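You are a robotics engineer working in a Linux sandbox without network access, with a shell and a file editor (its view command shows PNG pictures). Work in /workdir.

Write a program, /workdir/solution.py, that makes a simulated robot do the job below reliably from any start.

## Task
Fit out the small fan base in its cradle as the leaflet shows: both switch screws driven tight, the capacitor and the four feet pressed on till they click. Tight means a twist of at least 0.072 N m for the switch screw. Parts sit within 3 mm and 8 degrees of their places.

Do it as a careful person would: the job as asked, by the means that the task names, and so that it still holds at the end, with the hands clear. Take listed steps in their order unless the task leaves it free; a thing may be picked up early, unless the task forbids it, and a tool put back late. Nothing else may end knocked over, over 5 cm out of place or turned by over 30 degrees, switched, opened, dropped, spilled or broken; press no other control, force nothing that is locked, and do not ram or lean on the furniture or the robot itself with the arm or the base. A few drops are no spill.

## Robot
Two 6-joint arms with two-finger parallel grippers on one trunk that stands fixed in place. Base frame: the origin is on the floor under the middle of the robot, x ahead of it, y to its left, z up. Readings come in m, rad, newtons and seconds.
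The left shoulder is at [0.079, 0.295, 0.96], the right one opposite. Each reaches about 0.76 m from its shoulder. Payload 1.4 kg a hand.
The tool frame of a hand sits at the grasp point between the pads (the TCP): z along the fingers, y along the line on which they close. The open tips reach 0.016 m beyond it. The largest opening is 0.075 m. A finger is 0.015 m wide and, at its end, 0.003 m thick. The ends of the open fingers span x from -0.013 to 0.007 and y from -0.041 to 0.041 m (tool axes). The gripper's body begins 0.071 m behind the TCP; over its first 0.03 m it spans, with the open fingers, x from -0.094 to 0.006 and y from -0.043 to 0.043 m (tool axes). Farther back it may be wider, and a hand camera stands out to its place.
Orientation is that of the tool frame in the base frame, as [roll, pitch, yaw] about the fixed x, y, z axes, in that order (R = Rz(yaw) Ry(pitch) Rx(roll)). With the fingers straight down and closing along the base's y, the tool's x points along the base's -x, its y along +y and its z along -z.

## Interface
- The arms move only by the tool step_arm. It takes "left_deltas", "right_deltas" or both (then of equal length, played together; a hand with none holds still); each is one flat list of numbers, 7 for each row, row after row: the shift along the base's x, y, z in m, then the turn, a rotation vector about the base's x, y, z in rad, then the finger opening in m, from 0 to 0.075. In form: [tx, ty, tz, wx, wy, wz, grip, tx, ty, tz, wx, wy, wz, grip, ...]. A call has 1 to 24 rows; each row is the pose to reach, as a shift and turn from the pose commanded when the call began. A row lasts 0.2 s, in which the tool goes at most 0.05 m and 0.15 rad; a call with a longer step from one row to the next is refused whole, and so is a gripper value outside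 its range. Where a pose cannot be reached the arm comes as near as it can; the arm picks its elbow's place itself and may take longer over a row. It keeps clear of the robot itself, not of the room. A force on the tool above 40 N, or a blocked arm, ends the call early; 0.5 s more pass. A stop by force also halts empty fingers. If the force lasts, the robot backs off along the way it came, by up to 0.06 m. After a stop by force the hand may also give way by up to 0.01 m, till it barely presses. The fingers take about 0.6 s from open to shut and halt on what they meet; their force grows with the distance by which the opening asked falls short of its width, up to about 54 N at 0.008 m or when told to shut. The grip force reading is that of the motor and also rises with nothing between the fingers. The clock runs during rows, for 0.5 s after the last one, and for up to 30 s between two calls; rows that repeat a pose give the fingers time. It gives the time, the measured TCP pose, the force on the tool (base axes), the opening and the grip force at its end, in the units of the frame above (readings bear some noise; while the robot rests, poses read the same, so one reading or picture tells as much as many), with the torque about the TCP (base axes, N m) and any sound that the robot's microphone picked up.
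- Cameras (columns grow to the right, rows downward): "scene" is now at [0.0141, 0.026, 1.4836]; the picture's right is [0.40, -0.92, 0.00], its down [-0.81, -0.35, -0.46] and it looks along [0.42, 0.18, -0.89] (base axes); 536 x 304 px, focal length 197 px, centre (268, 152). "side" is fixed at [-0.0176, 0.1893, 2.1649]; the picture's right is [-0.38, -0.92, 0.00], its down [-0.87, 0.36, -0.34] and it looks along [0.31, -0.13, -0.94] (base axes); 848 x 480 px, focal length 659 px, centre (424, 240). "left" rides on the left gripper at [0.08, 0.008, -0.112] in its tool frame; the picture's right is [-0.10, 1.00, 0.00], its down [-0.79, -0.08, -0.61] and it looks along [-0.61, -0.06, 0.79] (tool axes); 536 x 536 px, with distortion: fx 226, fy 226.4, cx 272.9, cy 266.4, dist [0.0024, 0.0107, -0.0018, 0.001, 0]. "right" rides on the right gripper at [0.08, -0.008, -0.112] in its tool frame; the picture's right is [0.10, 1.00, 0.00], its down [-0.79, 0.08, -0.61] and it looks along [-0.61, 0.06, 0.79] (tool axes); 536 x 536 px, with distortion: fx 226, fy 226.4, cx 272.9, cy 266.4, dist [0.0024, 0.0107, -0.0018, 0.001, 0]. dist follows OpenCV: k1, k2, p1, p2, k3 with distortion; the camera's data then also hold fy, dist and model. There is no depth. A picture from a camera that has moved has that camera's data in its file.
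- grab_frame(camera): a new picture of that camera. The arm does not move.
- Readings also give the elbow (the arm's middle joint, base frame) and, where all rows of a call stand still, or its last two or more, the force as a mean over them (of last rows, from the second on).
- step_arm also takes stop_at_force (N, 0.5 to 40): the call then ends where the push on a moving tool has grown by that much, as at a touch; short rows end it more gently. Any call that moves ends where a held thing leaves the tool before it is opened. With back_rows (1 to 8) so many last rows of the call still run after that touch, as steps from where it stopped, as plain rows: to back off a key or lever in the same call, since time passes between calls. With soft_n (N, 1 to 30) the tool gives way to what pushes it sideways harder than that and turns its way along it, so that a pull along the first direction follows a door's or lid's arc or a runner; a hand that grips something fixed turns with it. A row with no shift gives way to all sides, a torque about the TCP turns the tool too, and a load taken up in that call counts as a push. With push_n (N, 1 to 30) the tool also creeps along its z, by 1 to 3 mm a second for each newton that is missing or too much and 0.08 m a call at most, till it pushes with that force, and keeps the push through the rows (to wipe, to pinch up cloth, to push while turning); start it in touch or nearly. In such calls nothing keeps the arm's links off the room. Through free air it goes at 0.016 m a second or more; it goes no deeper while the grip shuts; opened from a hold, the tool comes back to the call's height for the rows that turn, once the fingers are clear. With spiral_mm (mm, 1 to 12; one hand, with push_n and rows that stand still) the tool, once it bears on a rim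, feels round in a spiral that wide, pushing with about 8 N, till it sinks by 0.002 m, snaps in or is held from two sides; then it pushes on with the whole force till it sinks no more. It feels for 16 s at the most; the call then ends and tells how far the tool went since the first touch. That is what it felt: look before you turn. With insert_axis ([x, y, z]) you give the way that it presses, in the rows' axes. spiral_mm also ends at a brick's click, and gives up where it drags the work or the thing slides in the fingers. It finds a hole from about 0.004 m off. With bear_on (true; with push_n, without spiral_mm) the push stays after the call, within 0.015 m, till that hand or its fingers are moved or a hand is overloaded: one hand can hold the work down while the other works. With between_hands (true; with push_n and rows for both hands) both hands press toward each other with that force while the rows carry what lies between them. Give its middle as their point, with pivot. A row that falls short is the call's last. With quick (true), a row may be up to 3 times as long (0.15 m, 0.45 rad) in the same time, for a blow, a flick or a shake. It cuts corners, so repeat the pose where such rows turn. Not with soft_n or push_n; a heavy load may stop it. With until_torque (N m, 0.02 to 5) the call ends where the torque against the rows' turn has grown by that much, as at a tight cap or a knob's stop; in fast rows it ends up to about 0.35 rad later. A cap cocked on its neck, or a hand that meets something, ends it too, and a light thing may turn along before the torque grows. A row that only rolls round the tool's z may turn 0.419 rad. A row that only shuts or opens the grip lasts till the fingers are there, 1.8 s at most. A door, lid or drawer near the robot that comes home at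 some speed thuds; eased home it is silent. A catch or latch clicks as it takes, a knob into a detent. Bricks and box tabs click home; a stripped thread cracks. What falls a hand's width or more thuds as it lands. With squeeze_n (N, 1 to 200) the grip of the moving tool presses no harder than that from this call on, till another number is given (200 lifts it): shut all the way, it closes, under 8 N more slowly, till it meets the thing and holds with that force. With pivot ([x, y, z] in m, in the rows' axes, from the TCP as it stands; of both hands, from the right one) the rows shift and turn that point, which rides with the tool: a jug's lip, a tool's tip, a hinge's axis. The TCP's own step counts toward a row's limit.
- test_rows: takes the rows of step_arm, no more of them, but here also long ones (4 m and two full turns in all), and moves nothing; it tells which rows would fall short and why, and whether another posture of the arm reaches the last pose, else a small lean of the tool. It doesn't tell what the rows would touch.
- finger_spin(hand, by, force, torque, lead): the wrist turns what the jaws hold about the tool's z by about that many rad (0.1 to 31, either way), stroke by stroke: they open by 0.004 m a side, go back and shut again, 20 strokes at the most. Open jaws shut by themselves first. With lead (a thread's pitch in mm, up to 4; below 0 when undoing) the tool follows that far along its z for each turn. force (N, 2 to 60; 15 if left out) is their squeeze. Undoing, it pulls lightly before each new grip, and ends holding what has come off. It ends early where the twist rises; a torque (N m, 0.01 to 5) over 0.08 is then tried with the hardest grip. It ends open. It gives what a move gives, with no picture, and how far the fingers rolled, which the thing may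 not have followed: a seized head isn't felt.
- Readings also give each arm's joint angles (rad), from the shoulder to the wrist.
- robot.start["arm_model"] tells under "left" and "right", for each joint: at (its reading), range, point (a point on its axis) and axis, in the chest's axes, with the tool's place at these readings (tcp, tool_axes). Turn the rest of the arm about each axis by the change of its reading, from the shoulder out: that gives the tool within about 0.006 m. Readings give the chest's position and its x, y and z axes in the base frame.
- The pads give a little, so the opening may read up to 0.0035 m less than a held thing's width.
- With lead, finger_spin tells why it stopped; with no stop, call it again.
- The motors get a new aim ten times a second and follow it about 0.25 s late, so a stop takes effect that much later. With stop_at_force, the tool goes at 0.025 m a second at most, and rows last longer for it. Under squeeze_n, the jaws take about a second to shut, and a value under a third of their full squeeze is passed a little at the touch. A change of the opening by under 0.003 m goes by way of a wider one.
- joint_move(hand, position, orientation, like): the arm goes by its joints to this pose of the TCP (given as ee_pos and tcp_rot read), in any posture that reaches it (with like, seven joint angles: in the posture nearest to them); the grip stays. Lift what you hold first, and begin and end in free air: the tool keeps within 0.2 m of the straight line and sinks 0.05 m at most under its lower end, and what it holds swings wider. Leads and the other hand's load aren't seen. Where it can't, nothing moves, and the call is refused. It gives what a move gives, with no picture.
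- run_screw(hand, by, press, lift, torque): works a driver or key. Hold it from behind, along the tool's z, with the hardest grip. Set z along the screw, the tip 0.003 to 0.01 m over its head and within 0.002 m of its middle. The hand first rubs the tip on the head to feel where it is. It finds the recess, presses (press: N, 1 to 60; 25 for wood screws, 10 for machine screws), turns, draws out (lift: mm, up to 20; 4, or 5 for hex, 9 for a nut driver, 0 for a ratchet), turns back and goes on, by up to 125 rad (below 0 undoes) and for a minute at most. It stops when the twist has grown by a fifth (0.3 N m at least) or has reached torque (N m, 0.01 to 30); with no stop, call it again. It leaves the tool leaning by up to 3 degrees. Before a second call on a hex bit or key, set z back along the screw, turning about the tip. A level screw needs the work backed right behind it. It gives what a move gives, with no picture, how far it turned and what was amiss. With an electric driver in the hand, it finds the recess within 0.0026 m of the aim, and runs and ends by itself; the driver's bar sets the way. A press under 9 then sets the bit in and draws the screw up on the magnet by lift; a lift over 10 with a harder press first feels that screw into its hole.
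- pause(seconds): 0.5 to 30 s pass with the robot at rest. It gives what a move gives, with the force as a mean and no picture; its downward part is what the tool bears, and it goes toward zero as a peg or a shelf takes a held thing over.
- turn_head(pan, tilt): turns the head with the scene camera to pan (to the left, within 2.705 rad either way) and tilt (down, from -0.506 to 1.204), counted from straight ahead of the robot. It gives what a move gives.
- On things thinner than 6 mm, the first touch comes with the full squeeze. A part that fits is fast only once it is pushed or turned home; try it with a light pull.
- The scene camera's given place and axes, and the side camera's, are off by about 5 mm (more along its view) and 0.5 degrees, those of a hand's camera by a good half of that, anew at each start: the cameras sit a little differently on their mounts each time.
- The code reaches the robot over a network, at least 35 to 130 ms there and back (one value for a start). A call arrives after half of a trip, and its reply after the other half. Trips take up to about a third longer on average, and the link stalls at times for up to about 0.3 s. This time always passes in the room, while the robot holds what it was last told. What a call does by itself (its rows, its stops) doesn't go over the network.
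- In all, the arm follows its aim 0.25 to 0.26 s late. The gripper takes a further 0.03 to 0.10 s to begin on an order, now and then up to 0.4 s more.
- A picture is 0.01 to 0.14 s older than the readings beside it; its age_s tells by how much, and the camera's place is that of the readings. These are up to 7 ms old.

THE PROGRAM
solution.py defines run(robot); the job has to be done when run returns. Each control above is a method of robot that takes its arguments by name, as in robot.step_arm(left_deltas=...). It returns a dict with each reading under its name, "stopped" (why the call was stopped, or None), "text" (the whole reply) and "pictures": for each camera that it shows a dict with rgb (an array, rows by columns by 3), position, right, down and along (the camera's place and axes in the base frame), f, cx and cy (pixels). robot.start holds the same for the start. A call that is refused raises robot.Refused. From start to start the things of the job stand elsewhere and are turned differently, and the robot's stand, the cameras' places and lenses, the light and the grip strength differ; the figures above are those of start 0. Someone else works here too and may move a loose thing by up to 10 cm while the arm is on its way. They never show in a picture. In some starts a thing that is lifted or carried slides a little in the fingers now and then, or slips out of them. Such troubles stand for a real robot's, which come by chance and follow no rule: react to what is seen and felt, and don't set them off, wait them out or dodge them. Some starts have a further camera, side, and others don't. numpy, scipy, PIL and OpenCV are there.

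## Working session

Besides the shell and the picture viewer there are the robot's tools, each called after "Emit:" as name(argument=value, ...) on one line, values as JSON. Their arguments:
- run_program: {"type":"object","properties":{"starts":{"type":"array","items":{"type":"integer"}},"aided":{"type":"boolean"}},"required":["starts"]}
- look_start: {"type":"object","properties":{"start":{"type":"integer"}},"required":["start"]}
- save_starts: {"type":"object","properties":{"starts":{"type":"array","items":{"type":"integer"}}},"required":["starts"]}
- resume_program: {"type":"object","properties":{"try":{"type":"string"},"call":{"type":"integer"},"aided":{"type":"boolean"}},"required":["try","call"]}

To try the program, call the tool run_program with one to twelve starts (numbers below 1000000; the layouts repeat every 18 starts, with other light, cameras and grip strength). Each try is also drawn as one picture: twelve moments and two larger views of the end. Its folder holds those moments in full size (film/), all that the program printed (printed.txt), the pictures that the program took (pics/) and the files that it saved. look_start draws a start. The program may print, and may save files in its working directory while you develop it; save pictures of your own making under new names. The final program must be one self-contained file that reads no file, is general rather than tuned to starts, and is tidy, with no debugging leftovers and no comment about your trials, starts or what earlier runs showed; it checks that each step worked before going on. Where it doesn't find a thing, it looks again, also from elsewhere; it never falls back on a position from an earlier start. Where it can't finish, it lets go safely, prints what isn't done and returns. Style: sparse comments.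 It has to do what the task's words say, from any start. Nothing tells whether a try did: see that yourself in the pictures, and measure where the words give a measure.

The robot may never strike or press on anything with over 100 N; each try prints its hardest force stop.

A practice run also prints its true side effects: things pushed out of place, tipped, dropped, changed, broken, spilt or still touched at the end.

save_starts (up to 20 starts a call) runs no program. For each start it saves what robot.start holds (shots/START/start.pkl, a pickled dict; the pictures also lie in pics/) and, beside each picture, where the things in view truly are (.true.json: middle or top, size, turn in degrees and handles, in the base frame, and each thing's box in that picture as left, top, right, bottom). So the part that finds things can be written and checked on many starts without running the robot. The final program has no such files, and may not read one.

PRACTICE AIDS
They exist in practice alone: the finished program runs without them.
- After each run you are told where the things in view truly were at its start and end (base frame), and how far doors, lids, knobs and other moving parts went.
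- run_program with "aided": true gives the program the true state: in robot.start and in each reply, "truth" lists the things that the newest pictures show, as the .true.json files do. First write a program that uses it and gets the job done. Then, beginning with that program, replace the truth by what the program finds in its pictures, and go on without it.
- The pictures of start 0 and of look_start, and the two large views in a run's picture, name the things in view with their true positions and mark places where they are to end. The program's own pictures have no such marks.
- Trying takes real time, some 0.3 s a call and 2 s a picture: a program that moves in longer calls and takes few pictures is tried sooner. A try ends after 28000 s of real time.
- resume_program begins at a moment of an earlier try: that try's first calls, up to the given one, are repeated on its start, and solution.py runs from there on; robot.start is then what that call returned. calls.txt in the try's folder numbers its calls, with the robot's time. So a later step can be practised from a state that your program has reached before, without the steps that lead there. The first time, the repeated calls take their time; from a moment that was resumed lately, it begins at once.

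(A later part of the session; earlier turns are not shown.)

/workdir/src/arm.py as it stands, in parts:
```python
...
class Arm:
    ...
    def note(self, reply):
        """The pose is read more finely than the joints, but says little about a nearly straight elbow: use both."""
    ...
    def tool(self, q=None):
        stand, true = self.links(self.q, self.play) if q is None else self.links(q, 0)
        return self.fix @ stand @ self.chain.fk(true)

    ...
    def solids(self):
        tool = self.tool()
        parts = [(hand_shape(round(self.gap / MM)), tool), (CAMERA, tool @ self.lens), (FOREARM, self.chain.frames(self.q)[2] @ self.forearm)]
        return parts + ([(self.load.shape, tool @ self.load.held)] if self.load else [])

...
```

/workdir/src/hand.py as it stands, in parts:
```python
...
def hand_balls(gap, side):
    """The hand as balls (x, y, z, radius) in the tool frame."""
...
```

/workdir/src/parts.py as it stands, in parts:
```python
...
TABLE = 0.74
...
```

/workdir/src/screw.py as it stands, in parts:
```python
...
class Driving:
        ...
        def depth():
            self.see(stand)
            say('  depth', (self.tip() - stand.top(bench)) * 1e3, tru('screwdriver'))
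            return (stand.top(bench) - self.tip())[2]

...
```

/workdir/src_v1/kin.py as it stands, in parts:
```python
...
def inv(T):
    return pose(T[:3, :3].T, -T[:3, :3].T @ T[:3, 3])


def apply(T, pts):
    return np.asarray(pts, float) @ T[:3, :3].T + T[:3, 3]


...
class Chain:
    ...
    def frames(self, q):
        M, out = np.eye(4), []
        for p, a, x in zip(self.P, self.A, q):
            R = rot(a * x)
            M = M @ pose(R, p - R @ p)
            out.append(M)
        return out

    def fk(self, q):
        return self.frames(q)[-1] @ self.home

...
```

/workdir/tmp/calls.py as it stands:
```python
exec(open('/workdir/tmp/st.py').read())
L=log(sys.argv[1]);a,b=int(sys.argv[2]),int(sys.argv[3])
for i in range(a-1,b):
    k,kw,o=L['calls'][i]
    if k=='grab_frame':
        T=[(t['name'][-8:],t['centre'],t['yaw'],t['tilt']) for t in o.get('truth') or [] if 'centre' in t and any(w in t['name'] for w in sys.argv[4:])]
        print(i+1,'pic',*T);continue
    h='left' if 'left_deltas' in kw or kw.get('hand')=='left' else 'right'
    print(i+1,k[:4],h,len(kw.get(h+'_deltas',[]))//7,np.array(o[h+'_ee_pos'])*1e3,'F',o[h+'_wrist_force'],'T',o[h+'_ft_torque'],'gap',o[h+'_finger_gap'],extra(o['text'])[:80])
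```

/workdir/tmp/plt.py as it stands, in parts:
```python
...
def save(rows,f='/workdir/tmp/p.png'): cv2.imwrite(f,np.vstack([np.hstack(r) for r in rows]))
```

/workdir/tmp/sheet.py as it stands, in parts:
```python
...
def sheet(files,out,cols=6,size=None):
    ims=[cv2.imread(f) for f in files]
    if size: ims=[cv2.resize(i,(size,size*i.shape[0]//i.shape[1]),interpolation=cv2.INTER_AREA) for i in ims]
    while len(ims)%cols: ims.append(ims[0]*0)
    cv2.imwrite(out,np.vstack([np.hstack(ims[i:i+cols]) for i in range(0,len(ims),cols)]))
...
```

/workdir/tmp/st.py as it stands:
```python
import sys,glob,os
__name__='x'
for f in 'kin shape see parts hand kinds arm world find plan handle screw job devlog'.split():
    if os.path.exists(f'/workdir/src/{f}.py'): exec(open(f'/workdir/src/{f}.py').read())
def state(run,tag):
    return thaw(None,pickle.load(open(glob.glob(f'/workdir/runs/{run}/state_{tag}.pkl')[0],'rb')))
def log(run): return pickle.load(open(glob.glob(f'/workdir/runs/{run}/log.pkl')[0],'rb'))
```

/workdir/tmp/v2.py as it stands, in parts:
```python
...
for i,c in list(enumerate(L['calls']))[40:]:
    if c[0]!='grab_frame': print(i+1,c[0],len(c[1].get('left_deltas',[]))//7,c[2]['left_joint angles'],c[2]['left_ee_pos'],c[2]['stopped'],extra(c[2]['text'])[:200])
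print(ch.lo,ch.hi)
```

```bash
cd /workdir; awk '$1>=364' runs/029_start39/log.txt | grep -v "^[0-9]* [0-9]*s  *\(shaken\|push\)" | cut -c1-190 | awk 'NR>30' | grep -n "" | sed -n '1,400p' | awk '{ $1=""; print}' | grep -E "move|take|gauge|IN|SLID|stuck|no click|!!|feel" | cut -c1-170 | tail -150 | head -120
```

```text
 814s move foot left cost 1.3 tilt 23 None 0.0
 842s take foot left q2 2.10 slack 24 room 7 off 0.5 n 6 [ 0.3 -0.2 -0.3 -13.7 -6.6 -4.8] gap 18.4 of 20.0 share 0.86 base 0.00
 843s gauge share 0.94 n 48 base 0.67 [-0.39 0.01 -0.22 -0.83 -0.27 -0.6 ]
 857s feel [ 9. -20.4 -8.8] xyz [-4.8 -0.8 9.7] base 1.00 TRUE [-17, 7, 11] tilt 1
 858s feel [ 10.1 -20. -8.4] xyz [-4.8 -0.8 9.6] base 1.00 TRUE [-17, 7, 10] tilt 0
 870s !! step_arm heard: snap
 870s IN foot attempt 0
 874s CHECKPOINT 12
 874s move foot right cost 3.2 tilt 42 None 0.0
 901s take foot right q2 1.46 slack 24 room 12 off 0.7 n 10 [ 0.3 -0.2 0.4 -18.8 -6. -1.4] gap 0.0 of 20.0 share 0.31 base 0.00
 904s move foot right cost 3.2 tilt 42 None 0.0
 916s move foot right cost 8.4 tilt 36 2 0.0
 944s take foot right q2 0.80 slack 9 room 4 off 0.8 n 5 [ 0.4 0.2 -0.5 -15.5 -9.7 11.3] gap 18.6 of 20.0 share 0.70 base 0.00
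 946s gauge share 0.62 n 58 base 0.88 [-0.8 0.2 -0.5 2.4 0.4 3.2]
 959s move foot left cost 3.1 tilt 36 None 0.0
 983s take foot left q2 2.11 slack 24 room 6 off 0.9 n 5 [-0.1 -0.7 -0.6 11.3 -1.3 3.4] gap 0.0 of 20.0 share 0.40 base 0.96
 986s move foot left cost 2.1 tilt 30 None 0.0
 1003s take foot left q2 2.11 slack 24 room 12 off 23.8 n 4 [-11.8 -2.5 -23.2 27. 6.3 -24.9] gap 43.5 of 20.0 share 0.78 base 0.56
 1006s move foot left cost 2.1 tilt 30 None 0.0
 1030s take foot left q2 2.18 slack 24 room 12 off 1.7 n 10 [ -1.4 0.1 -1.3 3.7 -12.4 -2.8] gap 18.4 of 20.0 share 0.81 base 0.00
 1032s gauge share 0.79 n 75 base 0.81 [-0.1 -0.2 0.1 -7. 1. 4.1]
 1043s feel [-7. 7.3 3.6] xyz [2.4 4.1 9.4] base 0.76 TRUE [-7, 15, 10] tilt 1
 1044s feel [-7.8 5.2 4.1] xyz [3.5 3.8 9.4] base 0.73 TRUE [-6, 15, 10] tilt 1
 1062s !! step_arm heard: snap
 1062s IN foot attempt 0
 1066s CHECKPOINT 13
 1066s move foot left cost 2.8 tilt 48 None 0.0
 1078s move foot left cost 4.7 tilt 36 None 0.0
 1093s take foot left q2 2.36 slack 9 room 4 off 0.5 n 4 [-0.6 -0.1 0.3 -2. 1.9 -6.6] gap 18.4 of 20.0 share 0.80 base 0.00
 1094s gauge share 0.92 n 48 base 0.48 [-0. -0.1 0. -2.5 -1. -3.5]
 1109s feel [12.6 -5.6 -7.1] xyz [-4.9 -1.1 9.3] base 0.87 TRUE [-17, 7, 11] tilt 1
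 1110s feel [20.4 6.7 -5.7] xyz [-5.3 -1.5 9.6] base 0.86 TRUE [-18, 6, 11] tilt 1
 1130s no click [ 1.1 -21.6 -4.4] xyz [-0.31 0.17 0.83] base 0.88 TRUE [-13, 8, 0] tilt 1
 1147s no click [ 12.9 -24. -4.9] xyz [-0.3 -1.2 -5.3] base 0.64 TRUE [-13, 8, 0] tilt 1
 1169s no click [-4.2 -0.9 -7.8] xyz [-0.03 -0.01 0.62] base 0.77 TRUE [-13, 9, 0] tilt 2
 1186s no click [15.4 10.2 -6.3] xyz [-0.3 -1.3 -3.5] base 0.61 TRUE [-13, 9, 0] tilt 2
 1212s SLID share 0.94 was 0.54 n 34 [ -0.3 -0. 0.5 1.2 -35.8 2. ]
 1212s no click [ -1.9 -50.2 -4.9] xyz [-0.16 0.88 -0.86] base 0.82 TRUE [-13, 9, 0] tilt 1
 1223s gauge share 0.98 n 48 base 0.60 [ 0.2 -0. 0.2 -1.2 1. -1.8]
 1238s feel [ 5. 6.1 -9.2] xyz [-4.5 -1.4 10.7] base 0.83 TRUE [-17, 6, 11] tilt 3
 1239s feel [ 9.9 16.8 -9.7] xyz [-4.8 -2.2 10.6] base 0.84 TRUE [-17, 6, 11] tilt 3
 1254s no click [13.2 6. -6.1] xyz [-0.4 -1. -3. ] base 0.69 TRUE [-13, 9, 1] tilt 4
 1270s no click [ 22.3 -5.7 -10.1] xyz [-0.4 -1.5 -5.4] base 0.66 TRUE [-13, 9, 0] tilt 3
 1291s no click [14.7 23.9 -2.5] xyz [-0.1 -1.8 -4.2] base 0.61 TRUE [-13, 9, 1] tilt 5
 1306s no click [10.9 8.3 -4.7] xyz [-0.2 -1. -3. ] base 0.66 TRUE [-13, 9, 1] tilt 4
 1328s no click [-12.7 -7.5 -7.9] xyz [-0.1 0.6 1.3] base 0.77 TRUE [-13, 9, 1] tilt 3
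 1344s no click [ 10.1 32.9 -10.6] xyz [ 0.3 -1.8 -3.9] base 0.63 TRUE [-12, 9, 1] tilt 5
 1365s no click [-7.3 2.8 -8.5] xyz [-0.03 0.43 0.85] base 0.84 TRUE [-13, 9, 1] tilt 4
 1386s move foot left cost 1.3 tilt 17 None 0.0
 1395s take foot left q2 1.83 slack 24 room 9 off 0.4 n 1 [ 0.5 -0. 0.2 -2.7 -1.2 -3. ] gap 18.6 of 20.0 share 0.39 base 0.00
 1397s gauge share 0.36 n 58 base 0.00 [-0.58 0.01 -0.42 -0.14 -0.31 -0.13]
 1414s feel [ 9.9 -6.3 -22.1] xyz [-5.2 0.2 9.3] base 0.98 TRUE [-18, 10, 10] tilt 32
 1416s feel [ 12.2 -2.9 -21.4] xyz [-5.5 -0.2 8.7] base 0.98 TRUE [-18, 10, 10] tilt 32
 1424s stuck [ 1.1 10.2 2.9] xyz [-0.6 -0. 11.5] base 0.96 TRUE [-13, 9, 10] tilt 31
 1436s stuck [-1.4 32.5 0.6] xyz [-0. -0.4 11.5] base 0.96 TRUE [-13, 9, 10] tilt 30
 1443s stuck [-2.9 30.4 3.6] xyz [-0.3 -0.1 11.5] base 0.96 TRUE [-13, 9, 10] tilt 30
 1455s stuck [-2.5 34.8 7.2] xyz [ 0.4 -0.6 11.5] base 0.97 TRUE [-12, 8, 10] tilt 30
 1463s stuck [-5.1 7.5 -0.7] xyz [-0.5 0.9 11.3] base 0.95 TRUE [-13, 10, 10] tilt 32
 1477s gauge share 0.49 n 51 base 0.00 [-0.2 0.2 -0.2 0.9 -1.8 0.8]
 1494s feel [2.7 8.2 5.3] xyz [ 3.8 0.3 11.4] base 0.96 TRUE [-9, 9, 10] tilt 31
 1495s feel [ 4.4 14.6 7.6] xyz [ 3.9 0.1 11.5] base 0.96 TRUE [-9, 9, 10] tilt 31
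 1504s stuck [-12.4 21.9 -2.2] xyz [-0.5 -0.2 11.5] base 0.94 TRUE [-13, 8, 10] tilt 31
 1516s stuck [ 3.2 28. 14.6] xyz [ 0.1 0.2 11.6] base 0.96 TRUE [-12, 9, 10] tilt 30
 1524s stuck [ 7.8 12.4 4.6] xyz [-1.3 -0.7 11.5] base 0.96 TRUE [-14, 8, 10] tilt 31
 1534s stuck [ 4.5 27.4 9.6] xyz [ 0.6 -0.3 11.4] base 0.95 TRUE [-12, 8, 10] tilt 31
 1551s stuck [-9.2 28. -0.7] xyz [-1. -0.1 11.6] base 0.95 TRUE [-14, 9, 10] tilt 31
 1562s stuck [ 2.4 12.5 4.1] xyz [ 0.4 -0.7 11.4] base 0.97 TRUE [-12, 8, 10] tilt 32
 1569s stuck [-12.6 15.9 -0.4] xyz [-1.1 0.6 11.5] base 0.95 TRUE [-14, 9, 10] tilt 31
 1576s !! step_arm the left forearm leant on something, up to 7 N
 1577s !! step_arm the left forearm leant on something, up to 4 N
 1579s !! step_arm the left forearm leant on something, up to 5 N
 1580s !! step_arm the left forearm leant on something, up to 5 N
 1581s !! step_arm the left forearm leant on something, up to 6 N
 1582s !! step_arm the left forearm leant on something, up to 7 N
 1583s !! step_arm the left forearm leant on something, up to 6 N
 1584s !! step_arm the left forearm leant on something, up to 5 N
 1586s !! step_arm the left forearm leant on something, up to 6 N
 1587s !! step_arm the left forearm leant on something, up to 7 N
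 1588s !! step_arm the left forearm leant on something, up to 7 N
 1591s move foot left cost 0.3 tilt 12 None 0.0
 1621s move foot left cost 7.4 tilt 53 2 0.0
 1645s take foot left q2 2.05 slack 9 room 4 off 0.8 n 3 [-0.8 0.6 0.3 -4. -4.3 4.4] gap 18.4 of 20.0 share 0.87 base 0.00
 1646s gauge share 0.83 n 54 base 0.00 [-0.6 -0.1 -0.4 -6.2 1.2 8.7]
 1660s move foot left cost 2.8 tilt 48 None 0.0
 1676s take foot left q2 1.92 slack 9 room 4 off 0.4 n 4 [ 0.5 0.1 -0.2 -6.9 -3.2 4.9] gap 18.4 of 20.0 share 0.87 base 0.00
 1678s gauge share 0.69 n 54 base 0.00 [ 0.1 -0. 0.1 4.6 -0.3 4.1]
 1693s feel [ 17.4 10.3 -12.8] xyz [-5.7 0.6 8.1] base 0.95 TRUE [-18, 8, 11] tilt 2
 1694s feel [21.4 23.5 -6.5] xyz [-5.8 0.4 8.1] base 0.96 TRUE [-18, 8, 11] tilt 2
 1711s stuck [ 3.1 20. 1.4] xyz [-1.3 -0.7 8.7] base 0.96 TRUE [-14, 6, 8] tilt 1
 1725s stuck [ 0.1 25.5 3.4] xyz [-1.4 -0.7 8.7] base 0.95 TRUE [-14, 6, 8] tilt 2
 1737s stuck [ 4.4 17.4 0.5] xyz [-1.4 -0.8 8.8] base 0.97 TRUE [-14, 6, 8] tilt 1
 1752s SLID share 0.82 was 0.40 n 38 [ -1. -0.1 2.1 -1.8 -138.4 -2.8]
 1752s no click [ 34.7 -115.1 9.8] xyz [-0.2 3.2 -1.4] base 0.88 TRUE [-13, 8, 0] tilt 2
 1770s no click [36.6 7.8 4.6] xyz [-0.4 1.9 -1.9] base 1.00 TRUE [-13, 9, 0] tilt 9
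 1785s gauge share 0.69 n 48 base 0.00 [ 0.8 -0.1 0.6 1.8 0.7 2.2]
 1804s feel [ 9.5 2.3 -13.6] xyz [-5.7 -0.9 8.3] base 0.97 TRUE [-18, 7, 11] tilt 8
 1806s feel [12.5 11.6 -9.6] xyz [-5.7 -1.1 8.3] base 0.96 TRUE [-18, 7, 11] tilt 9
 1825s SLID share 0.82 was 0.40 n 38 [ -1.5 -0.1 0.8 -0. -34.1 -0.3]
 1825s no click [ 28.3 -28.6 7.8] xyz [-0.1 2.9 -0.7] base 1.00 TRUE [-13, 9, 0] tilt 9
 1828s SLID share 0.81 was 0.40 n 48 [ 0.1 0.1 -0.8 -1.9 116.8 -1.3]
 1842s SLID share 0.91 was 0.49 n 34 [ -0.8 -0.1 1.4 -1.2 -100.6 -1.6]
 1848s no click [ 19.6 -67. 3.4] xyz [-0.2 2.8 -1.2] base 1.00 TRUE [-13, 8, 0] tilt 5
 1857s SLID share 0.85 was 0.54 n 48 [ 0.3 0. -0.9 -0.1 93.5 0. ]
 1860s stuck [ 2.7 42.2 10.5] xyz [-2.3 -0.4 10. ] base 0.98 TRUE [-15, 7, 10] tilt 6
 1874s stuck [ 6.4 13.5 6.5] xyz [-0.6 -0.3 8.5] base 0.99 TRUE [-13, 7, 8] tilt 4
 1891s stuck [-2.2 18.3 3.1] xyz [-1.6 -0. 8.5] base 0.99 TRUE [-14, 7, 8] tilt 4
 1899s stuck [-8.4 12. 6.1] xyz [ 1.3 -0.6 11.3] base 0.98 TRUE [-11, 6, 10] tilt 4
 1911s stuck [-4.1 18.9 4.6] xyz [-1.5 0.5 8.7] base 1.00 TRUE [-14, 7, 8] tilt 4
 1925s SLID share 0.76 was 0.43 n 54 [-0.7 -0. 0.7 0.4 65. 0.5]
 1934s move foot left cost 1.3 tilt 17 None 0.0
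 1946s take foot left q2 1.85 slack 24 room 9 off 0.4 n 3 [ -0.1 0.1 0.2 -11.7 3.2 -0.7] gap 18.4 of 20.0 share 0.45 base 0.00
 1947s gauge share 0.76 n 51 base 0.00 [-0.8 -0.1 -0.5 -5. 0.6 -4.6]
 1960s feel [-2.2 13. -6.8] xyz [ 3.5 -1.8 11.5] base 1.00 TRUE [-9, 4, 11] tilt 1
 1961s feel [-5.8 23.1 -8.6] xyz [ 3.6 -1.1 11.5] base 1.00 TRUE [-9, 5, 11] tilt 1
 1974s !! step_arm heard: snap
 1974s IN foot attempt 0
 1978s CHECKPOINT 14
 1978s move foot right cost 0.5 tilt 18 None 0.0
 2004s take foot right q2 1.69 slack 24 room 11 off 0.6 n 5 [-0. -0.5 -0.4 -0.8 8. -0.2] gap 18.4 of 20.0 share 0.74 base 0.00
 2005s gauge share 0.74 n 53 base 0.00 [ 0.1 -0.1 0.1 -5.6 -0.6 -1.9]
```

```bash
cd /workdir; awk '$1<=92' runs/029_start39/log.txt | cut -c1-250 | head -40; python tmp/calls.py 029_start39 48 60 | cut -c1-220
```

```text
43 78s search [('capacitor', 0, 8.9), ('terminal', 0, 8.3), ('screw', 0, 7.9), ('white key', 0, 7.7), ('yellow key', 0, 6.8), ('grommet', 0, 6.5), ('blue key', 0, 3.9), ('red key', 0, 3.2), ('screw', 0, 0.9), ('driver', 0, 0.8)] missing ['foot']
43 78s search [('capacitor', 0, 8.9), ('terminal', 0, 8.3), ('screw', 0, 7.9), ('white key', 0, 7.7), ('yellow key', 0, 6.8), ('grommet', 0, 6.5), ('blue key', 0, 3.9), ('red key', 0, 3.2), ('screw', 0, 0.9), ('driver', 0, 0.8)] missing ['foot']
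43 78s search [('capacitor', 0, 8.9), ('terminal', 0, 8.3), ('screw', 0, 7.9), ('white key', 0, 7.7), ('yellow key', 0, 6.8), ('grommet', 0, 6.5), ('blue key', 0, 3.9), ('red key', 0, 3.2), ('screw', 0, 0.9), ('driver', 0, 0.8)] missing ['foot']
43 78s search [('capacitor', 0, 8.9), ('terminal', 0, 8.3), ('screw', 0, 7.9), ('white key', 0, 7.7), ('yellow key', 0, 6.8), ('grommet', 0, 6.5), ('blue key', 0, 3.9), ('red key', 0, 3.2), ('screw', 0, 0.9), ('driver', 0, 0.8)] missing ['foot']
45 89s search [('capacitor', 0, 8.9), ('terminal', 0, 8.3), ('white key', 0, 7.7), ('yellow key', 0, 7.6), ('grommet', 0, 6.5), ('blue key', 0, 3.9), ('red key', 0, 3.2), ('driver', 0, 2.1), ('screw', 0, 0.9)] missing ['foot']
47 93s search [('capacitor', 0, 8.9), ('yellow key', 0, 8.7), ('terminal', 0, 8.3), ('grommet', 0, 7.5), ('blue key', 0, 6.0), ('red key', 0, 4.6), ('driver', 0, 2.1), ('screw', 0, 0.9)] missing ['foot']
49 96s search [('terminal', 0, 8.8), ('grommet', 0, 7.5), ('blue key', 0, 6.0), ('red key', 0, 4.6), ('screw', 0, 3.4), ('driver', 0, 2.1)] missing ['foot']
52 105s search [('terminal', 0, 8.8), ('grommet', 0, 7.9), ('blue key', 0, 6.6), ('red key', 0, 5.0), ('screw', 0, 3.4), ('driver', 0, 2.1)] missing ['foot']
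54 110s not arrived [-272.5 -232.2  193.9   18.4  -12.7  450.4]
56 112s not arrived [-272.4 -235.   198.8   16.   -14.   449.9]
58 114s not arrived [-274.  -280.5  335.4 -185.7   44.7   12.7]
60 115s not arrived [-272.5 -280.3  335.4 -185.9   45.    12.3]
62 117s not arrived [-351.5  -79.3   12.9  -47.7  -39.7  513.9]
64 118s not arrived [-350.8  -79.1   12.8  -47.6  -37.7  513.9]
66 120s not arrived [-352.3   34.3 -270.8  415.6  -12.8  276.1]
68 121s not arrived [-350.9   34.3 -269.9  415.4  -13.1  274.9]
70 123s not arrived [-463.4 -207.5  182.1   -3.1 -249.5 -239.3]
72 124s not arrived [-463.4 -207.5  182.1   -3.1 -249.5 -239.3]
74 126s not arrived [  -75.1  -148.4    31.    333.7   276.6 -1965.4]
76 128s not arrived [  -74.9  -147.     28.8   334.6   276.7 -1946.7]
79 131s not arrived [    0.5   231.6  -712.7   731.4   229.5 -2729.5]
81 132s not arrived [    2.4   235.8  -729.5   736.7   227.3 -2712. ]
83 133s not arrived [-507.2  169.1 -474.7  381.  -348.9   67.8]
85 134s not arrived [-507.2  169.  -474.6  381.  -348.6   69.4]
87 135s not arrived [-320.2  136.8 -347.9  436.3 -142.   147.5]
89 136s not arrived [-320.2  136.8 -347.9  436.3 -142.   147.5]
92 140s search [('terminal', 0, 8.8), ('blue key', 0, 6.6), ('red key', 0, 5.0), ('screw', 0, 3.4), ('driver', 0, 2.1), ('foot', 1, 0.0)] missing []
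92 140s search [('terminal', 0, 8.8), ('blue key', 0, 6.6), ('red key', 0, 5.0), ('screw', 0, 3.4), ('driver', 0, 2.1), ('foot', 1, 0.0)] missing []
92 140s PATCH foot [103. -64.  12.] 57.0 0 had [(array([-196.5, -101. ,   12.1]), 0), (array([  91.4, -247.4,   12.1]), 0), (array([ -50.1, -335.7,   11.9]), 0), (array([-103.8,  433.2,    8.7]), 1)]
92 140s CHECKPOINT survey
92 140s move foot left cost 6.7 tilt 35 None 0.0 rough
48 step right 11 [379.1 -96.8 949.5] F [8.1, 4.4, 1.5] T [-0.01, -0.05, 0.03] gap 0.02 
49 pic
50 step left 13 [ 234.1  546.  1082.5] F [-0.2, -0.5, -3.5] T [0.01, -0.08, 0.05] gap 0.02 
51 step right 18 [316.1 279.2 991.8] F [4.1, 11.4, 3.0] T [-0.05, 0.05, -0.04] gap 0.02 
52 pic
53 step left 22 [530.  390.6 997.1] F [-8.5, -0.4, -4.1] T [-0.14, 0.06, 0.08] gap 0.02 
54 step left 2 [530.8 390.6 997.3] F [-9.0, -0.2, -4.8] T [-0.09, 0.04, 0.06] gap 0.02 
55 join left 0 [530.3 390.9 997.2] F [-1.5, 0.0, -1.3] T [-0.02, -0.04, 0.05] gap 0.02 
56 step left 7 [530.5 390.3 997.2] F [-2.4, 0.5, 0.3] T [-0.02, -0.03, 0.03] gap 0.02 
57 join left 0 [530.3 390.7 997.2] F [-1.7, -0.1, -0.8] T [-0.01, 0.0, 0.04] gap 0.02 
58 step left 5 [530.1 389.8 997.2] F [2.5, 0.5, 1.3] T [-0.05, 0.03, -0.01] gap 0.02 
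59 join left 0 [530.  390.3 997.3] F [0.3, 0.2, 0.2] T [0.01, -0.03, 0.0] gap 0.02 
60 step left 5 [530.3 389.2 997.1] F [2.0, 0.9, 1.6] T [0.0, 0.01, 0.0] gap 0.02 
```

```bash
cd /workdir; cat tmp/calls.py; grep -n "forearm" runs/029_start*/log.txt | awk -F: '{print $1}' | uniq -c; grep -h "!!" runs/029_start*/log.txt | sed -E 's/^[0-9]+ [0-9]+s +//; s/[0-9]+/N/g' | sort | uniq -c | sort -rn | cut -c1-220
```

```text
exec(open('/workdir/tmp/st.py').read())
L=log(sys.argv[1]);a,b=int(sys.argv[2]),int(sys.argv[3])
for i in range(a-1,b):
    k,kw,o=L['calls'][i]
    if k=='grab_frame':
        T=[(t['name'][-8:],t['centre'],t['yaw'],t['tilt']) for t in o.get('truth') or [] if 'centre' in t and any(w in t['name'] for w in sys.argv[4:])]
        print(i+1,'pic',*T);continue
    h='left' if 'left_deltas' in kw or kw.get('hand')=='left' else 'right'
    print(i+1,k[:4],h,len(kw.get(h+'_deltas',[]))//7,np.array(o[h+'_ee_pos'])*1e3,'F',o[h+'_wrist_force'],'T',o[h+'_ft_torque'],'gap',o[h+'_finger_gap'],extra(o['text'])[:80])
     11 runs/029_start39/log.txt
     17 !! step_arm stopped in row N (left hand): the arm was blocked (hand on something outside); the commanded pose is now the measured one
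     11 !! step_arm the left forearm leant on something, up to N N
     10 !! step_arm heard: snap
      5 !! step_arm stopped in row N (right hand): the force on the tool passed its limit at N N (the readings are from after the stop); the commanded pose is now the measured one
      2 !! step_arm heard: thud, thud
      1 !! step_arm stopped in row N (left hand): the held thing left the tool; the commanded pose is now the measured one
```

```bash
cd /workdir; python - <<'E'
exec(open('/workdir/tmp/st.py').read())
L=log('029_start39')
for i in (52,53,54):
    print(L['calls'][i][2]['text'][:900]);print('--')
for i,c in enumerate(L['calls']):
    if 'forearm' in c[2].get('text',''):
        o=c[2];print(i+1,c[0],o['left_ee_pos'],o['left_tcp_rot'],o['left_elbow'],o['left_joint angles'])
import collections
C=collections.Counter()
import re,glob
for d in glob.glob('runs/029_start*'):
    L=log(d[5:])
    for c in L['calls']:
        for l in c[2].get('text','').split('\n'):
            C[re.sub(r'-?[0-9.]+','N',l)[:170]]+=1
for k,v in C.most_common(60): print(v,k)
E
```

```text
t: 109.6
left_ee_pos: [0.53, 0.3906, 0.9971]
left_tcp_rot: [2.859, 0.077, 1.902]
left_wrist_force: [-8.5, -0.4, -4.1]
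left_ft_torque: [-0.14, 0.06, 0.08]
left_finger_gap: 0.02
left_grasp_force: 0.1
left_joint angles: [-0.105, 0.611, 0.0, 0.984, 1.255, 1.562, -1.33]
left_elbow: [0.23, 0.318, 1.1759]
left hand out of reach, approached as far as the arm can: row 18 (row 18: the arm would meet the other arm; short by 0.021 m and 0.087 rad)
right_ee_pos: [0.3167, 0.2804, 0.9962]
right_tcp_rot: [-2.417, -0.164, -0.129]
right_wrist_force: [3.2, 10.4, 2.6]
right_ft_torque: [-0.05, 0.06, -0.04]
right_finger_gap: 0.02
right_grasp_force: 0.1
right_joint angles: [1.213, 0.808, 0.0, 0.906, 0.689, 1.539, -1.848]
right_elbow: [0.1341, -0.1019, 1.142]
left joints allow a turn about the tool's z of: [0.698, -1.222]
chest position: [0.0, 0.0002, 0.9601]
chest axes: [[1.0, 0.0, 0.0], [0.0, 1.0, 0.0], [0.0,
--
t: 110.4
left_ee_pos: [0.5308, 0.3906, 0.9973]
left_tcp_rot: [2.857, 0.074, 1.895]
left_wrist_force: [-9.0, -0.2, -4.8]
left_ft_torque: [-0.09, 0.04, 0.06]
left_finger_gap: 0.02
left_grasp_force: 0.0
left_joint angles: [-0.103, 0.611, 0.0, 0.983, 1.255, 1.564, -1.339]
left_elbow: [0.23, 0.318, 1.1759]
left hand out of reach, approached as far as the arm can: row 1 (row 1: the arm would meet the other arm; short by 0.03 m and 0.122 rad)
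right_ee_pos: [0.3166, 0.2804, 0.9963]
right_tcp_rot: [-2.417, -0.164, -0.129]
right_wrist_force: [3.6, 9.6, 2.0]
right_ft_torque: [-0.03, 0.08, -0.07]
right_finger_gap: 0.02
right_grasp_force: 0.1
right_joint angles: [1.213, 0.808, 0.0, 0.906, 0.689, 1.539, -1.848]
right_elbow: [0.1341, -0.1019, 1.142]
left joints allow a turn about the tool's z of: [0.698, -3.491]
chest position: [0.0, 0.0002, 0.9601]
chest axes: [[1.0, 0.0, 0.0], [0.0, 1.0, 0.0], [0.0, 
--
t: 111.2
left_ee_pos: [0.5303, 0.3909, 0.9972]
left_tcp_rot: [2.857, 0.075, 1.897]
left_wrist_force: [-1.5, 0.0, -1.3]
left_ft_torque: [-0.02, -0.04, 0.05]
left_finger_gap: 0.02
left_grasp_force: 0.1
left_joint angles: [-0.105, 0.607, 0.0, 0.988, 1.251, 1.562, -1.337]
left_elbow: [0.23, 0.318, 1.1769]
right_ee_pos: [0.3166, 0.2804, 0.9963]
right_tcp_rot: [-2.417, -0.164, -0.129]
right_wrist_force: [3.7, 9.6, 1.1]
right_ft_torque: [-0.07, 0.07, -0.07]
right_finger_gap: 0.02
right_grasp_force: 0.1
right_joint angles: [1.213, 0.808, 0.0, 0.906, 0.689, 1.539, -1.848]
right_elbow: [0.1339, -0.103, 1.1421]
chest position: [0.0, 0.0002, 0.9601]
chest axes: [[1.0, 0.0, 0.0], [0.0, 1.0, 0.0], [0.0, 0.0, 1.0]]
head pan, tilt: [0.218, 1.045]
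--
1492 step_arm [0.3073, 0.0377, 0.7803] [3.075, -0.768, -2.293] [0.2729, 0.2041, 1.1161] [0.424, 0.941, 0.0, 1.648, 0.909, 0.873, 1.115]
1494 step_arm [0.308, 0.0378, 0.7797] [3.079, -0.764, -2.297] [0.2729, 0.2042, 1.1149] [0.424, 0.941, 0.0, 1.649, 0.904, 0.874, 1.114]
1495 step_arm [0.3084, 0.0379, 0.7794] [3.08, -0.764, -2.297] [0.2729, 0.2042, 1.1149] [0.422, 0.942, 0.0, 1.648, 0.904, 0.874, 1.114]
1496 step_arm [0.3085, 0.0382, 0.7794] [3.08, -0.764, -2.297] [0.2729, 0.2042, 1.1149] [0.422, 0.942, 0.0, 1.648, 0.904, 0.874, 1.114]
1497 step_arm [0.3087, 0.0383, 0.7794] [3.08, -0.764, -2.297] [0.2729, 0.2042, 1.1149] [0.422, 0.942, 0.0, 1.648, 0.904, 0.874, 1.114]
1498 step_arm [0.3088, 0.0384, 0.7794] [3.08, -0.764, -2.297] [0.2729, 0.2042, 1.1149] [0.422, 0.942, 0.0, 1.648, 0.904, 0.874, 1.114]
1499 step_arm [0.3088, 0.0384, 0.7794] [3.08, -0.764, -2.297] [0.2729, 0.2042, 1.1149] [0.422, 0.942, 0.0, 1.648, 0.904, 0.874, 1.115]
1500 step_arm [0.3081, 0.0381, 0.7792] [3.079, -0.765, -2.297] [0.2729, 0.2042, 1.1149] [0.424, 0.942, 0.0, 1.648, 0.904, 0.876, 1.115]
1501 step_arm [0.3082, 0.0382, 0.7792] [3.081, -0.765, -2.297] [0.2729, 0.2042, 1.1149] [0.424, 0.942, 0.0, 1.648, 0.904, 0.876, 1.114]
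1502 step_arm [0.3084, 0.0382, 0.7791] [3.081, -0.765, -2.297] [0.2729, 0.2042, 1.1149] [0.422, 0.942, 0.0, 1.648, 0.904, 0.876, 1.115]
1503 step_arm [0.309, 0.0382, 0.7795] [3.084, -0.764, -2.298] [0.2729, 0.2042, 1.1149] [0.422, 0.941, 0.0, 1.648, 0.902, 0.874, 1.114]
5249 t: N
5249 left_ee_pos: [N, N, N]
5249 left_tcp_rot: [N, N, N]
5249 left_wrist_force: [N, N, N]
5249 left_ft_torque: [N, N, N]
5249 left_finger_gap: N
5249 left_grasp_force: N
5249 left_joint angles: [N, N, N, N, N, N, N]
5249 left_elbow: [N, N, N]
5249 right_ee_pos: [N, N, N]
5249 right_tcp_rot: [N, N, N]
5249 right_wrist_force: [N, N, N]
5249 right_ft_torque: [N, N, N]
5249 right_finger_gap: N
5249 right_grasp_force: N
5249 right_joint angles: [N, N, N, N, N, N, N]
5249 right_elbow: [N, N, N]
5249 chest position: [N, N, N]
5249 chest axes: [[N, N, N], [N, N, N], [N, N, N]]
5249 head pan, tilt: [N, N]
4118 left joints allow a turn about the tool's z of: [N, N]
4084 taken
1073 right joints allow a turn about the tool's z of: [N, N]
484 stops so far: N, the hardest at N N
196 stops so far: N
19 left hand out of reach, approached as far as the arm can: row N (row N: the arm would meet the other arm; short by N m and N rad)
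17 stopped in row N (left hand): the arm was blocked (hand on something outside); the commanded pose is now the measured one
13 left_mean force: [N, N, N]
13 right_mean force: [N, N, N]
11 the left forearm leant on something, up to N N
10 heard: snap
5 stopped in row N (right hand): the force on the tool passed its limit at N N (the readings are from after the stop); the commanded pose is now the measured one
2 left hand out of reach, approached as far as the arm can: row N (row N: the arm is stretched; short by N m and N rad)
2 heard: thud, thud
2 right hand out of reach, approached as far as the arm can: row N (row N: the arm is stretched; short by N m and N rad)
1 left hand out of reach, approached as far as the arm can: row N (row N: the arm would meet the robot's body; short by N m and N rad)
1 stopped in row N (left hand): the held thing left the tool; the commanded pose is now the measured one
1 right hand out of reach, approached as far as the arm can: row N (row N: the arm can't take that pose from this posture; short by N m and N rad)
```

```bash
cd /workdir; cat tmp/st.py; ls runs/029_start39/ | grep -v dbg; ls runs/029_start39/film; cat > tmp/q.py <<'E'
exec(open('/workdir/tmp/st.py').read())
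W=state('029_start39','13');L=log('029_start39')
a=W.arms[0];a.note(L['calls'][1496][2]);a.load=None
T=a.tool();print(T)
b=hand_balls(20,1);p=apply(T,b[:,:3])
for sh,M in W.solids():
    d=sh.depth(apply(inv(M),p))-b[:,3]
    if d.min()<0.06: print(M[:3,3]*1e3,sh.ball[3],d.min()*1e3,b[d.argmin()]*1e3)
print((p[:,2]-b[:,3]).min(),TABLE)
print([ (t['name'],t.get('centre')) for t in L['calls'][1492][2]['truth']])
F=a.chain.frames(a.q);print([apply(M,p)*1e3 for M,p in zip(F,a.chain.P)])
E
python tmp/q.py
```

```text
import sys,glob,os
__name__='x'
for f in 'kin shape see parts hand kinds arm world find plan handle screw job devlog'.split():
    if os.path.exists(f'/workdir/src/{f}.py'): exec(open(f'/workdir/src/{f}.py').read())
def state(run,tag):
    return thaw(None,pickle.load(open(glob.glob(f'/workdir/runs/{run}/state_{tag}.pkl')[0],'rb')))
def log(run): return pickle.load(open(glob.glob(f'/workdir/runs/{run}/log.pkl')[0],'rb'))
calls.txt
film
film.png
log.pkl
log.txt
pics
printed.txt
solution.py
state_11.pkl
state_12.pkl
state_13.pkl
state_14.pkl
state_15.pkl
state_B.pkl
state_survey.pkl
00_0s.png
01_49s.png
02_110s.png
03_197s.png
04_310s.png
05_474s.png
06_691s.png
07_856s.png
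08_1054s.png
09_1365s.png
10_1683s.png
11_2042s.png
[[-0.5 -0.7 -0.5  0.3]
 [-0.5  0.7 -0.5  0. ]
 [ 0.7 -0.  -0.8  0.8]
 [ 0.   0.   0.   1. ]]
[525.8 132.5 740. ] 0.11700862543934432 17.049713568825045 [ -44.    0. -160.   42.]
[525.8 132.5 740. ] 0.15417846801677595 9.400352575693239 [-84. -33. -80.  10.]
[319.1 193.6 738.3] 0.017823650019005648 54.36200562582514 [-84.  33. -80.  10.]
[331.5 -31.9 738.5] 0.017823650019005648 34.813195350466245 [  5.8 -12.5  16.    0. ]
[331.6 141.3 738.9] 0.017823650019005648 20.229572235132064 [-80.   23.  -49.5   0. ]
[401.2   1.7 739.4] 0.07013708006468476 13.595015179313885 [-85.5 -23.  -51.3   0. ]
[525.8 132.5 816.8] 0.11177685967480339 13.264345588314109 [ -44.    0. -160.   42.]
[388.5  99.4 750. ] 0.014582473784893826 1.8014309157088817 [-84.   0. -80.  10.]
0.752150859491706 0.74
[('red piano key', [0.298, 0.251, 0.753]), ('white piano key', [0.307, 0.197, 0.753]), ('yellow piano key', [0.325, -0.027, 0.753]), ('blue piano key', [0.32, 0.145, 0.753]), ('piano switch', [0.392, 0.007, 0.751]), ('ballast weight', [0.599, -0.039, 0.749]), ('terminal block', [0.38, -0.175, 0.747]), ('cord grommet', [0.317, 0.407, 0.748]), ('vented base plate', [0.515, 0.139, 0.823]), ('switch screw', [0.324, -0.189, 0.748]), ('run capacitor', [0.333, -0.115, 0.753]), ('push-in foot', [0.57, 0.221, 0.82]), ('push-in foot', [0.299, 0.031, 0.759]), ('push-in foot', [0.572, 0.059, 0.82]), ('push-in foot', [0.468, -0.194, 0.752]), ('parts block', [0.48, -0.085, 0.75])]
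[array([ 60., 300., 919.]), array([ 78.2, 291.8, 960. ]), array([ 272.9,  204.4, 1115.4]), array([436.8, 130.8, 938.3]), array([447.7, 125.9, 855. ]), array([395.8, 124.6, 843.6])]
```

```bash
cd /workdir; python - <<'E'
from PIL import Image
ims=[Image.open(f'runs/029_start39/film/{n}.png') for n in ('08_1054s','09_1365s','10_1683s','07_856s')]
print(ims[0].size)
w,h=ims[0].size
S=Image.new('RGB',(2*w,2*h))
for i,m in enumerate(ims): S.paste(m,(i%2*w,i//2*h))
S.save('tmp/sheet.png')
E
```

```text
(640, 400)
```

View /workdir/tmp/sheet.png

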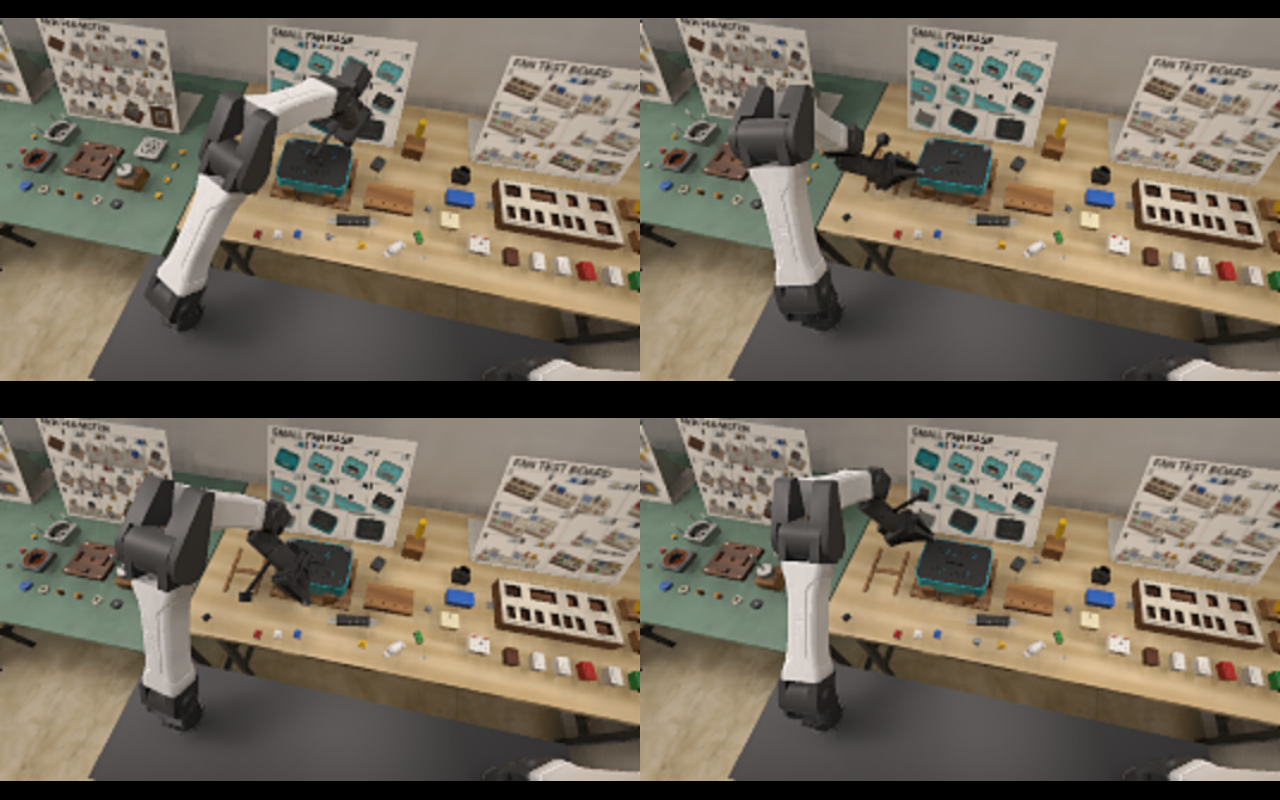

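```bash
cd /workdir; cat src/kin.py | sed -n 60,138p; cat > tmp/q.py <<'E'
exec(open('/workdir/tmp/st.py').read())
W=state('029_start39','13');L=log('029_start39')
a=W.arms[0];a.note(L['calls'][1496][2]);a.load=None
T=a.chain.fk(a.q)
F=a.chain.frames(a.q)
print('wrist',apply(F[4],a.chain.wrist)*1e3,apply(inv(a.chain.home),a.chain.wrist)*1e3)
for M,p,ax in zip(F,a.chain.P,a.chain.A): print(apply(M,p)*1e3,(M[:3,:3]@ax)*100)
print(a.tool()[:3,3]*1e3,T[:3,3]*1e3,a.fix[:3,3]*1e3, T[:3,:3]*100)
print(a.errors*1e3)
E
python tmp/q.py; python tmp/calls.py 029_start39 1488 1506 foot| cut -c1-200
```

```text
    return pose(T[:3, :3], T[:3, 3] + np.asarray(d, float))


def between(A, B, s):
    return pose(rot(s * rotvec(B[:3, :3] @ A[:3, :3].T)) @ A[:3, :3], A[:3, 3] + s * (B[:3, 3] - A[:3, 3]))


def twist(x):
    return pose(rot(x[3:]), x[:3])


def untwist(T):
    return np.r_[T[:3, 3], rotvec(T[:3, :3])]


def adjoint(T):
    R = T[:3, :3]
    return np.block([[R, np.cross(T[:3, 3], R.T).T], [np.zeros((3, 3)), R]])


class Chain:
    """One arm's joints, unwound to their zero readings, in the base frame."""

    def __init__(self, start, hand):
        m = start['arm_model'][hand]
        keep = [0, 1, 3, 4, 5, 6]
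        P = np.array(m['point'], float)[keep]
        A = np.array(m['axis'], float)[keep]
        T = pose(np.array(m['tool_axes'], float).T, m['tcp'])
        for i, a in enumerate(np.array(m['at'])[keep]):
            R = rot(-unit(A[i]) * a)
            M = pose(R, P[i] - R @ P[i])
            P[i + 1:], A[i + 1:], T = apply(M, P[i + 1:]), A[i + 1:] @ R.T, M @ T
        up = np.array([0, 0, round(start['chest position'][2], 3)])
        self.P, self.A = np.round(P, 3) + up, np.round(A)
        self.home = pose(np.round(T[:3, :3]), np.round(T[:3, 3], 4) + up)
        self.lo, self.hi = np.array(m['range'], float)[keep].T
        self.side = 1 if hand == 'left' else -1
        self.wrist = np.array([self.P[3, 0], self.P[0, 1], self.P[4, 2]])
        self.wrist_in_tool = apply(inv(self.home), self.wrist)

    def frames(self, q):
        M, out = np.eye(4), []
        for p, a, x in zip(self.P, self.A, q):
            R = rot(a * x)
            M = M @ pose(R, p - R @ p)
            out.append(M)
        return out

    def fk(self, q):
        return self.frames(q)[-1] @ self.home

    def jacobian(self, q):
        F = self.frames(q)
        tip = (F[-1] @ self.home)[:3, 3]
        ax = np.array([M[:3, :3] @ a for M, a in zip(F, self.A)])
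        at = np.array([apply(M, p) for M, p in zip(F, self.P)])
        return np.vstack([np.cross(ax, tip - at).T, ax.T])

    def ik(self, T):
        """Elbow-up joint angles for tool poses, and the room left to the nearest limit (below 0: out of reach)."""
        R = T[..., :3, :3]
        W = R @ self.wrist_in_tool + T[..., :3, 3] - self.P[0]
        az = np.arctan2(W[..., 1], W[..., 0])
        cos, sin = np.cos(az)[..., None], np.sin(az)[..., None]
        ahead, aside, up = cos * R[..., 0, :] + sin * R[..., 1, :], cos * R[..., 1, :] - sin * R[..., 0, :], R[..., 2, :]
        pitch = np.arctan2(ahead[..., 2], up[..., 2]) % (2 * math.pi)
        upper, fore = self.P[2] - self.P[1], self.P[3] - self.P[2]
        a, b, c = upper[2], math.hypot(fore[0], fore[2]), self.P[4, 2] - self.P[3, 2]
        r = np.hypot(W[..., 0], W[..., 1]) - (self.P[1, 0] - self.P[0, 0]) - c * np.sin(pitch)
        h = W[..., 2] + self.P[0, 2] - self.P[1, 2] - c * np.cos(pitch)
        d = np.hypot(r, h)
        bend = np.arccos(np.clip((d * d - a * a - b * b) / (2 * a * b), -1, 1))
        shoulder = np.arctan2(r, h) - np.arctan2(b * np.sin(bend), a + b * np.cos(bend))
        elbow = bend - math.atan2(fore[0], fore[2])
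        S = (np.cos(pitch)[..., None] * ahead - np.sin(pitch)[..., None] * up) @ self.home[:3, :3].T
        swing = np.arccos(np.clip(-self.side * aside[..., 2], -1, 1))
        q = np.stack([az * self.A[0, 2], shoulder, elbow, pitch - shoulder - elbow, swing, np.arctan2(S[..., 2], S[..., 0])], -1)
        return q, np.minimum(np.minimum(q - self.lo, self.hi - q).min(-1), (a + b - d) * 20)
wrist [413.4 141.2 868.8] [ -43.9    0.2 -166.3]
[ 60. 300. 919.] [   0.    0. -100.]
[ 78.2 291.8 960. ] [41.  91.2  0. ]
[ 272.9  204.4 1115.4] [41.  91.2  0. ]
[436.8 130.8 938.3] [41.  91.2  0. ]
[447.7 125.9 855. ] [ 85.6 -38.5 -34.5]
[395.8 124.6 843.6] [50.4 47.6 72.1]
[312.6  31.8 772.5] [308.7  38.3 779.4] [-0.6 12.4 -0.8] [[-47.9 -71.8 -50.4]
 [-54.   69.4 -47.6]
 [ 69.2   4.4 -72.1]]
[ 17.7  -5.  -16.1 -57.7  12.1   8.6   0.    0.6   1.1   4.5   3.7   0.   -2.2  -1.3  -1.2  -0.6  -1.5  -1.   -3.3  -0.2  -0.6   1.2  -1.3  -0.    1.1  -0.1  -3.9  -3.2   4.2   1.2]
1488 pic ('-in foot', [0.57, 0.221, 0.82], -103.0, 0) ('-in foot', [0.457, 0.223, 0.831], -87.0, 31) ('-in foot', [0.572, 0.059, 0.82], -111.0, 0) ('-in foot', [0.468, -0.194, 0.752], 149.0, 0)
1489 step left 3 [460.7 225.7 853.8] F [0.0, -0.3, -3.1] T [-0.04, -0.1, -0.02] gap 0.0184 
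1490 step left 5 [460.9 227.4 884.1] F [-0.9, -0.7, -4.0] T [-0.01, -0.01, 0.02] gap 0.0184 
1491 step left 11 [302.3  36.6 793.6] F [-0.2, -1.5, 1.1] T [0.0, 0.1, 0.03] gap 0.0184 
1492 step left 3 [307.3  37.7 780.3] F [-6.1, 0.6, 2.3] T [-0.02, 0.15, 0.08] gap 0.0184 the left forearm leant on something, up to 7 N
1493 pic ('-in foot', [0.57, 0.221, 0.82], -103.0, 0) ('-in foot', [0.299, 0.031, 0.759], -132.0, 33) ('-in foot', [0.572, 0.059, 0.82], -111.0, 0) ('-in foot', [0.468, -0.194, 0.752], 149.0, 0)
1494 step left 3 [308.   37.8 779.7] F [-2.2, 0.3, 1.4] T [0.05, -0.01, 0.03] gap 0.0184 the left forearm leant on something, up to 4 N
1495 step left 3 [308.4  37.9 779.4] F [-2.2, -0.3, 1.9] T [-0.02, -0.05, 0.05] gap 0.0184 the left forearm leant on something, up to 5 N
1496 step left 3 [308.5  38.2 779.4] F [-4.6, 0.3, 1.3] T [0.01, -0.05, 0.01] gap 0.0184 the left forearm leant on something, up to 5 N
1497 step left 3 [308.7  38.3 779.4] F [-2.6, 0.0, 2.4] T [0.01, 0.0, 0.05] gap 0.0184 the left forearm leant on something, up to 6 N
1498 step left 3 [308.8  38.4 779.4] F [-2.4, 0.3, 0.5] T [0.02, -0.06, 0.05] gap 0.0184 the left forearm leant on something, up to 7 N
1499 step left 3 [308.8  38.4 779.4] F [0.9, -0.3, 1.2] T [0.02, -0.03, -0.01] gap 0.0184 the left forearm leant on something, up to 6 N
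1500 step left 3 [308.1  38.1 779.2] F [-2.0, 1.5, 3.5] T [0.0, 0.05, -0.02] gap 0.0184 the left forearm leant on something, up to 5 N
1501 step left 3 [308.2  38.2 779.2] F [-1.4, 0.3, 3.5] T [0.01, 0.02, -0.01] gap 0.0184 the left forearm leant on something, up to 6 N
1502 step left 3 [308.4  38.2 779.1] F [-3.7, 0.6, 4.0] T [-0.01, 0.01, -0.02] gap 0.0184 the left forearm leant on something, up to 7 N
1503 step left 5 [309.   38.2 779.5] F [0.9, -1.0, -0.9] T [0.01, 0.01, 0.01] gap 0.0184 the left forearm leant on something, up to 7 N
1504 step left 2 [308.9  38.1 779.5] F [-0.2, 0.2, -0.3] T [-0.01, 0.0, -0.01] gap 0.0365 
1505 step left 6 [284.4  15.  808.2] F [5.9, -1.2, -2.2] T [0.05, -0.03, -0.11] gap 0.0365 
1506 step left 9 [295.9  41.1 799.1] F [-0.1, -0.6, 0.8] T [-0.03, 0.09, -0.1] gap 0.0443 
```

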